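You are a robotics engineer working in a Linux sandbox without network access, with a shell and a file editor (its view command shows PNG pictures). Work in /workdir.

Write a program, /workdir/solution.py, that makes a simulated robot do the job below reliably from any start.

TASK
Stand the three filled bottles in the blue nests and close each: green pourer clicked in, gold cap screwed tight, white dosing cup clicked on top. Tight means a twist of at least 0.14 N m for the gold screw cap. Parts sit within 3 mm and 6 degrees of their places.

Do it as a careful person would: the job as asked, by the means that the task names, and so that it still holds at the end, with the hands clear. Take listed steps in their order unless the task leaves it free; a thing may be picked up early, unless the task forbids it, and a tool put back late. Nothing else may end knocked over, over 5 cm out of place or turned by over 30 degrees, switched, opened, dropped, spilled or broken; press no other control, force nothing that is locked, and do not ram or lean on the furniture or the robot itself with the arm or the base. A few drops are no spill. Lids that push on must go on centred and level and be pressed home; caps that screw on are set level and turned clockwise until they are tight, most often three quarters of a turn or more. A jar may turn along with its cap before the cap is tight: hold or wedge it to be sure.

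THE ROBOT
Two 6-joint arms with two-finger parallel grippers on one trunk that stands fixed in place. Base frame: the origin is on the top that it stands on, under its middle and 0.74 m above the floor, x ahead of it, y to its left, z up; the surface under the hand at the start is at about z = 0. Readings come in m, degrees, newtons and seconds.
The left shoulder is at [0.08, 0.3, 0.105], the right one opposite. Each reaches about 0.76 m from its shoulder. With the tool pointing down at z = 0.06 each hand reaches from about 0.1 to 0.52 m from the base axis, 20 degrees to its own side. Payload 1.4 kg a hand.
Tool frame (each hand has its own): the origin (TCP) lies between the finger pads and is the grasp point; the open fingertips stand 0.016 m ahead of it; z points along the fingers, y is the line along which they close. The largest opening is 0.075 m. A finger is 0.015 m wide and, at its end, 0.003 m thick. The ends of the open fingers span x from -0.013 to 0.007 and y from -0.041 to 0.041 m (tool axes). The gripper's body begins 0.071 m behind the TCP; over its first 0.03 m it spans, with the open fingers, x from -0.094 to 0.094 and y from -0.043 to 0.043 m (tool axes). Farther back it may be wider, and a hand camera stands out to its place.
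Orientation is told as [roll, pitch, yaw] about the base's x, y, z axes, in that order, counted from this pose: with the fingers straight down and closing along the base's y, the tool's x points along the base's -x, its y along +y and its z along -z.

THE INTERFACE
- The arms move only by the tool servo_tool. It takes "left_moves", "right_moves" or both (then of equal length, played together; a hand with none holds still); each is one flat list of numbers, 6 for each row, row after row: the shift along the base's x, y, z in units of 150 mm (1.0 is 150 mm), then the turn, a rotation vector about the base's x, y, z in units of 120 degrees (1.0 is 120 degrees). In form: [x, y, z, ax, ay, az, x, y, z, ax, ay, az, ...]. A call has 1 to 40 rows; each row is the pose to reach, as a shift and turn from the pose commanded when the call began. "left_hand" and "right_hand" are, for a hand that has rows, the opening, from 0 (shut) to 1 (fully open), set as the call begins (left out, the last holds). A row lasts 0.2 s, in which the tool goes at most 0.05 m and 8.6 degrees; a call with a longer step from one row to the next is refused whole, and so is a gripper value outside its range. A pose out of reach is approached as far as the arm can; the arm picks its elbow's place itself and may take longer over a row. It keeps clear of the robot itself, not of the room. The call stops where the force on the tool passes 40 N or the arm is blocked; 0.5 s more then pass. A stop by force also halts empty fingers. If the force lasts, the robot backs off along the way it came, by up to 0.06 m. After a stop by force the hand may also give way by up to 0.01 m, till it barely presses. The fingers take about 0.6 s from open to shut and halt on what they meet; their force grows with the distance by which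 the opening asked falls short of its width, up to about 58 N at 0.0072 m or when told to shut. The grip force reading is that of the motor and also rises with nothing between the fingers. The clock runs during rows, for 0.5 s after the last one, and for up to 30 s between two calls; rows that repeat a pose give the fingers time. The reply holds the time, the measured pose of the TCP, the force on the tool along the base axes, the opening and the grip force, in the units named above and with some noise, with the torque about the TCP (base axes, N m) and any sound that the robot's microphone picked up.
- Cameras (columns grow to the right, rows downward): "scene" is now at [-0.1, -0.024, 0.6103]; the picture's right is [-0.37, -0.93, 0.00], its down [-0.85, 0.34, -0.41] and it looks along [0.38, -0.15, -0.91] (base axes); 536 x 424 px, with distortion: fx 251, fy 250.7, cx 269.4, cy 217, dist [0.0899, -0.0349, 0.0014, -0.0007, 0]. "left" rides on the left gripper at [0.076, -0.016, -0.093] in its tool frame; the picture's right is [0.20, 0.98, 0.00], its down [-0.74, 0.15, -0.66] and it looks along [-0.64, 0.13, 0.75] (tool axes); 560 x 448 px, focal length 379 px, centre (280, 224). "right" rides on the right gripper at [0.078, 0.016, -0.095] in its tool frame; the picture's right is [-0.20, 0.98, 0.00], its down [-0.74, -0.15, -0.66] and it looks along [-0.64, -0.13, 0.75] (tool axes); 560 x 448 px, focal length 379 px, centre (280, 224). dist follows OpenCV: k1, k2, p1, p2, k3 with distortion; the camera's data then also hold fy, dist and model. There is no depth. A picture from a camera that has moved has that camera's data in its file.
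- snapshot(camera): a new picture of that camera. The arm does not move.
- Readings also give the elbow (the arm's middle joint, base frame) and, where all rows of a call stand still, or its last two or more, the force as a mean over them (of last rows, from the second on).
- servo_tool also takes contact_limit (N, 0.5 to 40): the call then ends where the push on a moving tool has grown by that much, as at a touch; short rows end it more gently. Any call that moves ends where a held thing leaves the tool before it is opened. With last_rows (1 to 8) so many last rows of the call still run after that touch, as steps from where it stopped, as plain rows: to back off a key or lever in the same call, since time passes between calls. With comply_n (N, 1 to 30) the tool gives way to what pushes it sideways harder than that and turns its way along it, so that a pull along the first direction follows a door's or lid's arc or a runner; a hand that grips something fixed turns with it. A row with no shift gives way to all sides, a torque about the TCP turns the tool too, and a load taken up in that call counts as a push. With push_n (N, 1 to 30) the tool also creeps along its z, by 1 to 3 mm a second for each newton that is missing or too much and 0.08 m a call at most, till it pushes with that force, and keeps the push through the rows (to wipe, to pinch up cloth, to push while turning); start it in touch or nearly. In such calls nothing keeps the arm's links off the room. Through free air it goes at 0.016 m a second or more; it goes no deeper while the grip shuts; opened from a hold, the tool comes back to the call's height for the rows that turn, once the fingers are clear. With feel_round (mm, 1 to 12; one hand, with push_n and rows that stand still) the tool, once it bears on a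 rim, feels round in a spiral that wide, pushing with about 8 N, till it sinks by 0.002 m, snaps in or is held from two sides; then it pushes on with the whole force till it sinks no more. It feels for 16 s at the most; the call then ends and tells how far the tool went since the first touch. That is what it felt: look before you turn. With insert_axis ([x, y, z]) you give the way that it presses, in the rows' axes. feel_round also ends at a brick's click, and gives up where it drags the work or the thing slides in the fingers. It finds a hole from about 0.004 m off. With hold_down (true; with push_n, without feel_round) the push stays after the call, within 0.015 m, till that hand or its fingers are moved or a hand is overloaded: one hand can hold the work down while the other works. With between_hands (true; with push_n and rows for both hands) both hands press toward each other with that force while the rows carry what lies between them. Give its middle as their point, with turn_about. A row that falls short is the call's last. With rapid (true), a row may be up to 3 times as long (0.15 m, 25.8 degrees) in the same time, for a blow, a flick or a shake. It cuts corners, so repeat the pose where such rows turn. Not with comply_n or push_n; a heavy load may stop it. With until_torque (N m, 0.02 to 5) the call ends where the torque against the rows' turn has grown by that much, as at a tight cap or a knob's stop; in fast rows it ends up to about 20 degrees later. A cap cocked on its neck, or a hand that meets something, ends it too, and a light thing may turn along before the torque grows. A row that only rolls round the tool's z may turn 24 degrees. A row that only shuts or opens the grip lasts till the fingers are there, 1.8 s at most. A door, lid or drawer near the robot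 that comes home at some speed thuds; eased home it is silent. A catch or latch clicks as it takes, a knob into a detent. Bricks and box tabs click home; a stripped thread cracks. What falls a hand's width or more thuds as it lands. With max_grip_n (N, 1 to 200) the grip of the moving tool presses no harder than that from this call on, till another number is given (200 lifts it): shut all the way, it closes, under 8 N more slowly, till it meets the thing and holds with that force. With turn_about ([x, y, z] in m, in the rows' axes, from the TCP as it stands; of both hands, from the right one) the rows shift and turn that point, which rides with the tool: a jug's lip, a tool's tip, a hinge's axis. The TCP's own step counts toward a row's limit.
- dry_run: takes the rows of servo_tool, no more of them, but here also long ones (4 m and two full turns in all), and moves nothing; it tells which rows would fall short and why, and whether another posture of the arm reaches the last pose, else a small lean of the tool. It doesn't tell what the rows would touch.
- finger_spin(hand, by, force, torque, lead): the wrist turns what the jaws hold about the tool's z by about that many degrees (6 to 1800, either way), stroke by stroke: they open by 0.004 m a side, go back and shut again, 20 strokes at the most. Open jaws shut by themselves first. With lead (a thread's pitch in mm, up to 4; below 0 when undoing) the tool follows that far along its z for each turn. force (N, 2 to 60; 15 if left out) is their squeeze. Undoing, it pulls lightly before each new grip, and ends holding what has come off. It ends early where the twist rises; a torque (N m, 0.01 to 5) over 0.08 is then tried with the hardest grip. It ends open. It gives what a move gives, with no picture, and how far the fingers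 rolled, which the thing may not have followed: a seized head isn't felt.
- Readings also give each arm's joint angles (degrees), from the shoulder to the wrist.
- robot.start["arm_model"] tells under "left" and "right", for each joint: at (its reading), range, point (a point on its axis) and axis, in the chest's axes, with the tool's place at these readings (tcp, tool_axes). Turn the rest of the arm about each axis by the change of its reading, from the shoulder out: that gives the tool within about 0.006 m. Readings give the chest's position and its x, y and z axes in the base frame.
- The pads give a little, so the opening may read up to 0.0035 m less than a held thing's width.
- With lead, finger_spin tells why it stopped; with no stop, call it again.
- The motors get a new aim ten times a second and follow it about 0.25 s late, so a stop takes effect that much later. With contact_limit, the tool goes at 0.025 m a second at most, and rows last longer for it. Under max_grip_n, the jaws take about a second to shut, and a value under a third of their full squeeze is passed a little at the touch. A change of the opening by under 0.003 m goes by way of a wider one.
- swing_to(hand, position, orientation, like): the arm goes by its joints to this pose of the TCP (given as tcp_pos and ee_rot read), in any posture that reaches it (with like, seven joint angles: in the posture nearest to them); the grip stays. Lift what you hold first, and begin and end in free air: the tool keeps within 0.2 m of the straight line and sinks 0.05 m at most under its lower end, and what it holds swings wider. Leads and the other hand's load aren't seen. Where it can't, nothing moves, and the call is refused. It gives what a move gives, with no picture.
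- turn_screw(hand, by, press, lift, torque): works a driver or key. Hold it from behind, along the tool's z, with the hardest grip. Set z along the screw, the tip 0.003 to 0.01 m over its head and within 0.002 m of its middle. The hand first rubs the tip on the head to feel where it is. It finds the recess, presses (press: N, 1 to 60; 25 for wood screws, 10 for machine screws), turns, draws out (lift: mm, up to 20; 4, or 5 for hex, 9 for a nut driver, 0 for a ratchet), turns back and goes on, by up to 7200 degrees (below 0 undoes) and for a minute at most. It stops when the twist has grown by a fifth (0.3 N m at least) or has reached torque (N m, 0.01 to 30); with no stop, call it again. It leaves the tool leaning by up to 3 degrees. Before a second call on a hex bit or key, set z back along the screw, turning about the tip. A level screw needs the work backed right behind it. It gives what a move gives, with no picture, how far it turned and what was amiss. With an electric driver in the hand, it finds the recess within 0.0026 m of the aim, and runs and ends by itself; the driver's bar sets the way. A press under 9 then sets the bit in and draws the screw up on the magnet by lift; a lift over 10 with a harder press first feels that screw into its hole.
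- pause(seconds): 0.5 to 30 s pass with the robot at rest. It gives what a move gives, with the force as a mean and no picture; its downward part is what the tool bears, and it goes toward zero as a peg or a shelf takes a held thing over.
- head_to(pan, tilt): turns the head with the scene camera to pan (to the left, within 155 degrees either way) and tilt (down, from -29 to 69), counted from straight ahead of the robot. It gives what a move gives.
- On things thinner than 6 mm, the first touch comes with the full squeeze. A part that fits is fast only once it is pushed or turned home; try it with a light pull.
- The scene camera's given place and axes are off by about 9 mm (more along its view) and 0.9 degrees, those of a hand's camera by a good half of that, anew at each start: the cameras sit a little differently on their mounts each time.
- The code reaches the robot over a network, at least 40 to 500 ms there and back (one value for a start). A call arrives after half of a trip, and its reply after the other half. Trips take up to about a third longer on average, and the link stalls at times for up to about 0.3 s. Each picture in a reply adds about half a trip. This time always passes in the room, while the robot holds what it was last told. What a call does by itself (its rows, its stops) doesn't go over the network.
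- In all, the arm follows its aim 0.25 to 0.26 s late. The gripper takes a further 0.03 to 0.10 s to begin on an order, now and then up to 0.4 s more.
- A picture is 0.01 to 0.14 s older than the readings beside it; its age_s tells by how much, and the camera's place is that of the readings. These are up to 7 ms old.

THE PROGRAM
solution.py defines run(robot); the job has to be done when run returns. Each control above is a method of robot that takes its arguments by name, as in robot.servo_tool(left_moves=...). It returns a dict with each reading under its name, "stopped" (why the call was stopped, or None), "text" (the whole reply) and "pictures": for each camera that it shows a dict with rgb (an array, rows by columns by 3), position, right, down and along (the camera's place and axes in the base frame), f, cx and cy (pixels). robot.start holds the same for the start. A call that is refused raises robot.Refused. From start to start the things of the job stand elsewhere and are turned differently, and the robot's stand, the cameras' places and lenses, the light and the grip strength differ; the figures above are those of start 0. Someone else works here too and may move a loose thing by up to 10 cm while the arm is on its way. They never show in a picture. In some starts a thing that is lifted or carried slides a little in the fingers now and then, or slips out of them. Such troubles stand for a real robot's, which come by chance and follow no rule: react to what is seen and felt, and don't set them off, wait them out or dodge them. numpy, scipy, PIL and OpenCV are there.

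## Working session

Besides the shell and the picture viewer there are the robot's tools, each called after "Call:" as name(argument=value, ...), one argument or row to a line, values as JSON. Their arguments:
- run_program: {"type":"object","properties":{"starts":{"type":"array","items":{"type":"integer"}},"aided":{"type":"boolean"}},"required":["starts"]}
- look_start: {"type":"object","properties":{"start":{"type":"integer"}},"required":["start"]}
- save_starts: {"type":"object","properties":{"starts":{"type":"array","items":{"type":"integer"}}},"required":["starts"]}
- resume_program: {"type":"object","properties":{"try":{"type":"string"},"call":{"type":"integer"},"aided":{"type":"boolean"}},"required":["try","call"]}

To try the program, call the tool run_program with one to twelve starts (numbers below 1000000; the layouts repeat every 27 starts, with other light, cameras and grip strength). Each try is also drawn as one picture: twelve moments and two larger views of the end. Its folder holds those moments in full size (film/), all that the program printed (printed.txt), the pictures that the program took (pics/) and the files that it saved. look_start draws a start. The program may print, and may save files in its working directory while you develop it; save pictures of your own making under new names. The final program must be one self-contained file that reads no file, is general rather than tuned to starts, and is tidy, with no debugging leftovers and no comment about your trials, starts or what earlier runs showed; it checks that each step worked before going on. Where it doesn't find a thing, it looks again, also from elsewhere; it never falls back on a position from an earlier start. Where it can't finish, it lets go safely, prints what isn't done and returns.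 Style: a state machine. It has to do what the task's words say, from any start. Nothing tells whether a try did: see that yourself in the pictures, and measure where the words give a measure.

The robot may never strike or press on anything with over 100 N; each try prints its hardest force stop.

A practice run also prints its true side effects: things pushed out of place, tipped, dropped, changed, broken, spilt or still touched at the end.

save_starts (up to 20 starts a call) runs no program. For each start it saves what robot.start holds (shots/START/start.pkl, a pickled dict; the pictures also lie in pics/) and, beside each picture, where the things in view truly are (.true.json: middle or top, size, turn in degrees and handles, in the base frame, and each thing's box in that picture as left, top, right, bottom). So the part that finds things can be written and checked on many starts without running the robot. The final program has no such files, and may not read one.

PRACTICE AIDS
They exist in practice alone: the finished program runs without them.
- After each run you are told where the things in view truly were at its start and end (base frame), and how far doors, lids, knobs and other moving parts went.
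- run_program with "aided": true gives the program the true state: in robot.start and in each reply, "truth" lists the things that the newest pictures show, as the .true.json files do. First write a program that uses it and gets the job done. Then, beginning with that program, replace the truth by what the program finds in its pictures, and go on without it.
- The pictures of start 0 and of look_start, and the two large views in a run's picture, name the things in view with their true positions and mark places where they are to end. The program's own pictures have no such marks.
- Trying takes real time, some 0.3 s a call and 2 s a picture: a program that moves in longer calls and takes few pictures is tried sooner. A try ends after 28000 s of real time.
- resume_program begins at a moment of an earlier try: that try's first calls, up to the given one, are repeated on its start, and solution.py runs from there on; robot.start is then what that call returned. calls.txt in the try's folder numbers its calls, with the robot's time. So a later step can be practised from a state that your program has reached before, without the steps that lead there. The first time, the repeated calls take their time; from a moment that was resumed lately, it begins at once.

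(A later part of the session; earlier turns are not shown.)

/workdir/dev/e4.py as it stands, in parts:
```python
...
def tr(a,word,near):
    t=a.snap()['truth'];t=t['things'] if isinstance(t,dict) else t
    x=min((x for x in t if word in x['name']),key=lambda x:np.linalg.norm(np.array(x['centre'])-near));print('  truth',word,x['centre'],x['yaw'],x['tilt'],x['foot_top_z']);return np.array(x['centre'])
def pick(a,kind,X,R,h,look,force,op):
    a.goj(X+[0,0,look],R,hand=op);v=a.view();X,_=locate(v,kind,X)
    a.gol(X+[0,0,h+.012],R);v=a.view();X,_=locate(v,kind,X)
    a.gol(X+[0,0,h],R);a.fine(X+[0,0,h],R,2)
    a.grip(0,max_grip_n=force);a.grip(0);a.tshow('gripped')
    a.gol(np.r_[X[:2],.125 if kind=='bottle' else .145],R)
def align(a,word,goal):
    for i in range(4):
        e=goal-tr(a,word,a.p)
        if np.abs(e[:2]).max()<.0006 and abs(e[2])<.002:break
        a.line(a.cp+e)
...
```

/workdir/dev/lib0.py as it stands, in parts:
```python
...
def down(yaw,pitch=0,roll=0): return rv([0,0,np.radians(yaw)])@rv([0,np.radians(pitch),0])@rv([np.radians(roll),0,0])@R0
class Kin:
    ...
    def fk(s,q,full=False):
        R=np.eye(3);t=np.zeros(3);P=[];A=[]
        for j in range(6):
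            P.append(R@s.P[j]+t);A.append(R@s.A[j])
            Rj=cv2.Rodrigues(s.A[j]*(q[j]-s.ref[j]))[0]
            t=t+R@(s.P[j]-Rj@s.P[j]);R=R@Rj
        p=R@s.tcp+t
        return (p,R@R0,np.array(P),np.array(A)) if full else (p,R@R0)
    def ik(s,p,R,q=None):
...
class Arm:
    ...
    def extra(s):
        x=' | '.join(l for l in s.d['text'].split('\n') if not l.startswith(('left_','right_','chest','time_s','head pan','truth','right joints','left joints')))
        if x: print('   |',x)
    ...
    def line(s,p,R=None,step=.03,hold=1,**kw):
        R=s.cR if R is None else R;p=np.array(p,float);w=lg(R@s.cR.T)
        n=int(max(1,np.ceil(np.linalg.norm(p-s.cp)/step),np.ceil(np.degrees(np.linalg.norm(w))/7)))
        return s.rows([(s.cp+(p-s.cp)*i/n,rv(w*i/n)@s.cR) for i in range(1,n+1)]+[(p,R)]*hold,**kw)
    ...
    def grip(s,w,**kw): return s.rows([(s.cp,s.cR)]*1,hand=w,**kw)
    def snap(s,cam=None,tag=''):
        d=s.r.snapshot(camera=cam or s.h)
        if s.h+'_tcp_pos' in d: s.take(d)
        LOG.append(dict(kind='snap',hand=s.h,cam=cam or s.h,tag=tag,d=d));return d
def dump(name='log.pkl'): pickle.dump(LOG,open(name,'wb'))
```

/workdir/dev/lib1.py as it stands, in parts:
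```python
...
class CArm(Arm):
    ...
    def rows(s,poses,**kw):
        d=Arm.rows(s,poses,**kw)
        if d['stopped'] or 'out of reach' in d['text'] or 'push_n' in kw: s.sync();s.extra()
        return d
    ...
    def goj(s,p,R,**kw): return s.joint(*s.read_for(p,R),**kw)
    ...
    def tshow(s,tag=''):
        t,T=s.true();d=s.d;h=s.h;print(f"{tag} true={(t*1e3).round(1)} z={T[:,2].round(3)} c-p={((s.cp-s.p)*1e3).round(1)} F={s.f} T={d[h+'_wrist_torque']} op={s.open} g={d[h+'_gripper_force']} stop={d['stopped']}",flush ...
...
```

Call:
resume_program(
  try="013_start0",
  call=232,
  aided=true,
)

```text
start 0: the program ran to its end; ended at 281 s after 81 calls; force stops 0; side effects: cl cap0 is still touched; picture: runs/014_start0/film.png
truly, at the start (base frame, m): filled amber bottle middle [0.254, 0.073, 0.047], turned -89.0 degrees; filled amber bottle middle [0.192, 0.159, 0.047], turned -102.0 degrees; filled amber bottle middle [0.096, 0.071, 0.047], turned -64.0 degrees; green pourer middle [0.178, -0.485, 0.013], turned -173.0 degrees; gold screw cap middle [0.244, -0.477, 0.016], turned -173.0 degrees; white dosing cup middle [0.309, -0.469, 0.017], turned -173.0 degrees; green pourer middle [0.186, -0.55, 0.013], turned -173.0 degrees; gold screw cap middle [0.252, -0.543, 0.016], turned -173.0 degrees; white dosing cup middle [0.317, -0.535, 0.017], turned -173.0 degrees; green pourer middle [0.194, -0.616, 0.013], turned -173.0 degrees; gold screw cap middle [0.26, -0.608, 0.016], turned -173.0 degrees; white dosing cup middle [0.325, -0.6, 0.017], turned -173.0 degrees; grey closure tray middle [0.252, -0.543, 0.006], turned -83.0 degrees
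truly, at the end (base frame, m): filled amber bottle middle [0.254, 0.073, 0.047], turned -89.0 degrees; filled amber bottle middle [0.192, 0.159, 0.047], turned -102.0 degrees; filled amber bottle middle [0.194, -0.199, 0.055], turned 43.0 degrees; gold screw cap middle [0.193, -0.197, 0.102], turned -124.0 degrees; white dosing cup middle [0.309, -0.469, 0.017], turned -173.0 degrees; gold screw cap middle [0.252, -0.543, 0.016], turned -173.0 degrees; white dosing cup middle [0.317, -0.535, 0.017], turned -173.0 degrees; gold screw cap middle [0.26, -0.608, 0.016], turned -173.0 degrees; white dosing cup middle [0.325, -0.6, 0.017], turned -173.0 degrees; leaflet middle [0.437, -0.156, 0.133], turned -84.0 degrees; grey closure tray middle [0.252, -0.543, 0.006], turned -83.0 degrees
163.0 
turn [ 200.1 -201.4  108.1] [1.5, 1.1, 36.8] c-p [  9.3  -0.2 -11.7] -0.8 F [ 1.3  1.4 10.4] T [-0.02, -0.01, 0.09] cap [0.197, -0.201, 0.102] 1 bot -174.0 1 rel 162.0 
turn [ 200.9 -201.8  108. ] [1.2, 1.5, 21.7] c-p [  8.5   0.2 -11.6] -0.7 F [-1.2  1.9 11.1] T [-0.02, -0.11, 0.06] cap [0.197, -0.201, 0.102] 1 bot 171.0 1 rel 162.0 
turn [ 201.  -201.9  107.9] [0.5, 1.6, 6.7] c-p [  8.4   0.3 -11.5] -0.7 F [-1.4 -0.1  9.6] T [-0.01, -0.03, 0.1] cap [0.197, -0.201, 0.102] 1 bot 156.0 1 rel 162.0 
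back [ 196.5 -201.9  109.1] [0.2, 0.4, 65.8] c-p [ 0.9  0.3 -0.7] 0.2 F [0.7 0.4 0.7] T [0.02, 0.0, -0.04] cap [0.196, -0.201, 0.101] 0 bot 155.0 0 rel 163.0 
press [ 194.1 -203.1  105.3] [-0.2, -0.7, 65.8] c-p [  3.3   1.5 -29.9] 0.2 F [-0.3  4.2 30. ] T [-0.14, 0.35, 0.04] cap [0.194, -0.201, 0.101] 1 bot 155.0 1 rel 163.0 
turn [ 194.3 -202.8  104.8] [-0.2, -0.9, 52.4] c-p [  3.1   1.2 -29.4] -1.4 F [-1.1  1.7 29.2] T [-0.07, 0.29, 0.14] cap [0.194, -0.201, 0.101] 1 bot 146.0 1 rel 167.0 
turn [ 195.3 -202.2  104.3] [-0.1, -1.4, 37.6] c-p [  2.1   0.6 -28.9] -1.6 F [ 0.4  2.2 29.1] T [-0.13, 0.25, 0.11] cap [0.195, -0.201, 0.101] 1 bot 131.0 0 rel 166.0 
turn [ 196.7 -202.5  104.4] [0.6, -1.4, 22.6] c-p [  0.7   0.9 -29. ] -1.6 F [ 1.1  1.1 30.6] T [-0.28, 0.05, 0.14] cap [0.195, -0.201, 0.101] 1 bot 116.0 0 rel 166.0 
turn [ 197.1 -202.7  104.4] [0.7, -1.4, 7.5] c-p [  0.3   1.1 -29. ] -1.5 F [-0.4 -0.8 29.2] T [-0.34, 0.0, 0.12] cap [0.195, -0.201, 0.101] 1 bot 101.0 0 rel 166.0 
back [ 196.7 -201.   107.9] [0.4, 0.3, 65.7] c-p [ 0.7 -0.6  0.5] 0.3 F [0.6 1.3 0.7] T [0.02, 0.03, -0.01] cap [0.196, -0.2, 0.101] 0 bot 100.0 0 rel 167.0 
press [ 193.2 -196.4  106.3] [-1.3, 1.5, 65.9] c-p [  4.2  12.8 -22.9] 0.1 F [-0.4 -2.5 20.3] T [0.2, 0.14, 0.04] cap [0.193, -0.197, 0.102] 2 bot 100.0 2 rel 166.0 
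turn [ 193.1 -196.6  107.2] [-1.9, 1.2, 52.9] c-p [  4.3  13.  -23.8] -1.9 F [ 0.9 -2.1 21.5] T [0.14, 0.17, 0.18] cap [0.193, -0.198, 0.102] 3 bot 87.0 2 rel 166.0 
turn [ 193.9 -196.9  106.9] [-2.3, 0.7, 37.8] c-p [  3.5  13.3 -23.5] -1.8 F [ 0.1 -0.4 22.8] T [0.05, 0.08, 0.09] cap [0.193, -0.198, 0.102] 3 bot 72.0 2 rel 166.0 
turn [ 194.6 -197.1  106.9] [-2.3, 0.4, 23.0] c-p [  2.8  13.5 -23.5] -2.0 F [ 0.6 -1.4 19.1] T [-0.04, 0.06, 0.13] cap [0.193, -0.198, 0.102] 2 bot 58.0 2 rel 167.0 
turn [ 194.6 -196.6  107.4] [-2.5, -0.2, 8.5] c-p [  2.8  13.  -24. ] -2.5 F [ 2.2 -2.9 22.6] T [-0.06, 0.04, 0.07] cap [0.193, -0.197, 0.102] 3 bot 43.0 2 rel 167.0
```

```bash
cd /workdir; cat runs/014_start0/printed.txt | cut -c1-230 | head -20
```

```text
back [ 197.  -202.   108.8] [0.3, 0.6, 65.7] c-p [ 0.4  0.4 -0.4] 0.3 F [0.  0.  0.7] T [0.03, -0.03, 0.02] cap [0.196, -0.2, 0.102] 1 bot -25.0 1 rel 163.0 
press [ 195.5 -200.2  108.1] [-0.2, 0.8, 65.9] c-p [  1.9   4.6 -11.7] 0.1 F [ 0.1  0.1 11.2] T [0.19, 0.04, -0.03] cap [0.195, -0.199, 0.101] 1 bot -25.0 1 rel 163.0 
turn [ 194.8 -200.8  107.9] [-0.6, 0.7, 52.0] c-p [  2.6   5.2 -11.5] -1.0 F [-0.7  0.2 11.4] T [0.08, 0.11, 0.08] cap [0.194, -0.2, 0.101] 1 bot -38.0 1 rel 163.0 
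turn [ 195.1 -200.7  107.9] [-0.6, 0.6, 37.0] c-p [  2.3   5.1 -11.5] -1.0 F [ 0.5 -0.1 10.9] T [0.01, 0.09, 0.07] cap [0.194, -0.2, 0.101] 1 bot -54.0 1 rel 162.0 
turn [ 195.  -200.3  107.9] [-0.8, 0.5, 22.0] c-p [  2.4   4.7 -11.5] -1.0 F [ 2.3 -0.6 10.4] T [0.02, 0.13, 0.07] cap [0.194, -0.2, 0.101] 1 bot -69.0 0 rel 162.0 
turn [ 195.  -200.3  107.9] [-0.8, 0.1, 7.3] c-p [  2.4   4.7 -11.5] -1.3 F [ 1.3 -0.4 12.1] T [-0.11, 0.16, 0.06] cap [0.193, -0.2, 0.101] 1 bot -83.0 1 rel 163.0 
back [ 197.2 -200.8  108. ] [0.3, 0.4, 65.6] c-p [ 0.2 -0.8  0.4] 0.4 F [ 0.3  1.7 -0.1] T [0.0, 0.01, 0.01] cap [0.196, -0.201, 0.101] 0 bot -85.0 0 rel 163.0 
press [ 195.1 -197.7  107.6] [-0.6, 0.9, 65.9] c-p [  2.3   8.1 -11.2] 0.1 F [-0.3 -1.9 12.8] T [0.1, 0.12, 0.01] cap [0.194, -0.199, 0.102] 1 bot -85.0 1 rel 162.0 
turn [ 195.1 -197.2  107.8] [-1.1, 1.3, 52.2] c-p [  2.3   7.6 -11.4] -1.2 F [ 0.5 -1.3 11.2] T [0.02, 0.11, 0.11] cap [0.193, -0.199, 0.102] 2 bot -98.0 2 rel 163.0 
turn [ 195.4 -197.6  107.9] [-1.6, 1.0, 37.3] c-p [  2.    8.  -11.5] -1.3 F [ 1.1 -0.8 11. ] T [0.02, 0.11, 0.07] cap [0.193, -0.199, 0.102] 2 bot -113.0 2 rel 163.0 
turn [ 196.2 -197.2  107.8] [-1.7, 0.7, 22.7] c-p [  1.2   7.6 -11.4] -1.7 F [ 2.3 -1.  12. ] T [-0.01, 0.08, 0.06] cap [0.193, -0.198, 0.102] 2 bot -128.0 2 rel 162.0 
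turn [ 195.9 -197.5  107.8] [-1.7, 0.0, 7.5] c-p [  1.5   7.9 -11.4] -1.5 F [ 1.5 -2.9 11.6] T [0.05, 0.05, 0.14] cap [0.193, -0.198, 0.102] 2 bot -143.0 2 rel 163.0 
back [ 196.9 -200.5  108.5] [0.3, 0.4, 65.9] c-p [ 0.5 -1.1 -0.1] 0.1 F [-0.1  1.2 -0.1] T [0.02, 0.04, 0.03] cap [0.196, -0.201, 0.101] 0 bot -145.0 0 rel 163.0 
press [ 198.6 -201.5  107.6] [1.1, 0.1, 65.5] c-p [ 10.8  -0.1 -11.2] 0.5 F [-3.4  2.6 12.9] T [-0.06, 0.01, 0.04] cap [0.196, -0.201, 0.101] 1 bot -145.0 1 rel 163.0 
turn [ 199.9 -201.5  108.1] [1.6, 0.6, 51.5] c-p [  9.5  -0.1 -11.7] -0.5 F [-2.8  1.9 12.1] T [-0.03, -0.07, 0.03] cap [0.197, -0.201, 0.102] 1 bot -159.0 1 rel 163.0 
turn [ 200.1 -201.4  108.1] [1.5, 1.1, 36.8] c-p [  9.3  -0.2 -11.7] -0.8 F [ 1.3  1.4 10.4] T [-0.02, -0.01, 0.09] cap [0.197, -0.201, 0.102] 1 bot -174.0 1 rel 162.0 
turn [ 200.9 -201.8  108. ] [1.2, 1.5, 21.7] c-p [  8.5   0.2 -11.6] -0.7 F [-1.2  1.9 11.1] T [-0.02, -0.11, 0.06] cap [0.197, -0.201, 0.102] 1 bot 171.0 1 rel 162.0 
turn [ 201.  -201.9  107.9] [0.5, 1.6, 6.7] c-p [  8.4   0.3 -11.5] -0.7 F [-1.4 -0.1  9.6] T [-0.01, -0.03, 0.1] cap [0.197, -0.201, 0.102] 1 bot 156.0 1 rel 162.0 
back [ 196.5 -201.9  109.1] [0.2, 0.4, 65.8] c-p [ 0.9  0.3 -0.7] 0.2 F [0.7 0.4 0.7] T [0.02, 0.0, -0.04] cap [0.196, -0.201, 0.101] 0 bot 155.0 0 rel 163.0 
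press [ 194.1 -203.1  105.3] [-0.2, -0.7, 65.8] c-p [  3.3   1.5 -29.9] 0.2 F [-0.3  4.2 30. ] T [-0.14, 0.35, 0.04] cap [0.194, -0.201, 0.101] 1 bot 155.0 1 rel 163.0 
```

```bash
cd /workdir
cat > dev/k1.py <<'E'
from lib0 import *
k=Kin('right');D=[];T=[]
for r in ('010','013','014'):
    for l in pickle.load(open(f'/workdir/runs/{r}_start0/log.pkl','rb')):
        if l['kind']!='move':continue
        d=l['d'];q=np.radians(np.delete(d['right_joint angles'],2));qc,ok=k.ik(l['cp'],l['cR'],q)
        p,R,P,A=k.fk(q,True);J=np.vstack([np.cross(A,p-P).T,A.T])
        D.append(qc-q);T.append(-J.T@np.r_[d['right_wrist_force'],d['right_wrist_torque']])
D=np.array(D);T=np.array(T)
for j in range(6):
    c=np.polyfit(D[:,j],T[:,j],1);print(j,c,'res',np.std(T[:,j]-np.polyval(c,D[:,j])),'range',np.degrees([D[:,j].min(),D[:,j].max()]),T[:,j].min(),T[:,j].max())
E
cd dev; python3 k1.py
```

```text
0 [22.1259 -0.0253] res 0.18073175165162722 range [-1.0601  0.9585] -0.8326607554413249 0.5474776586422776
1 [77.4148  0.4115] res 0.48950702067340696 range [-1.0247  3.1219] -0.3753977244537661 5.632987587026095
2 [72.6934  0.0072] res 0.4237675803616064 range [-0.776   6.2287] -0.9813203836058225 8.465608900241753
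3 [9.8688 0.0727] res 0.23297321532080073 range [-7.3508  0.714 ] -1.3576251279444997 0.5045171795752725
4 [7.8937 0.0338] res 0.1533396069076886 range [-2.3  1.4] -0.443121236274465 0.45747953829516613
5 [4.2605 0.0072] res 0.0556509677603117 range [-1.5601  2.7397] -0.15625480382723644 0.3028806245607412
```

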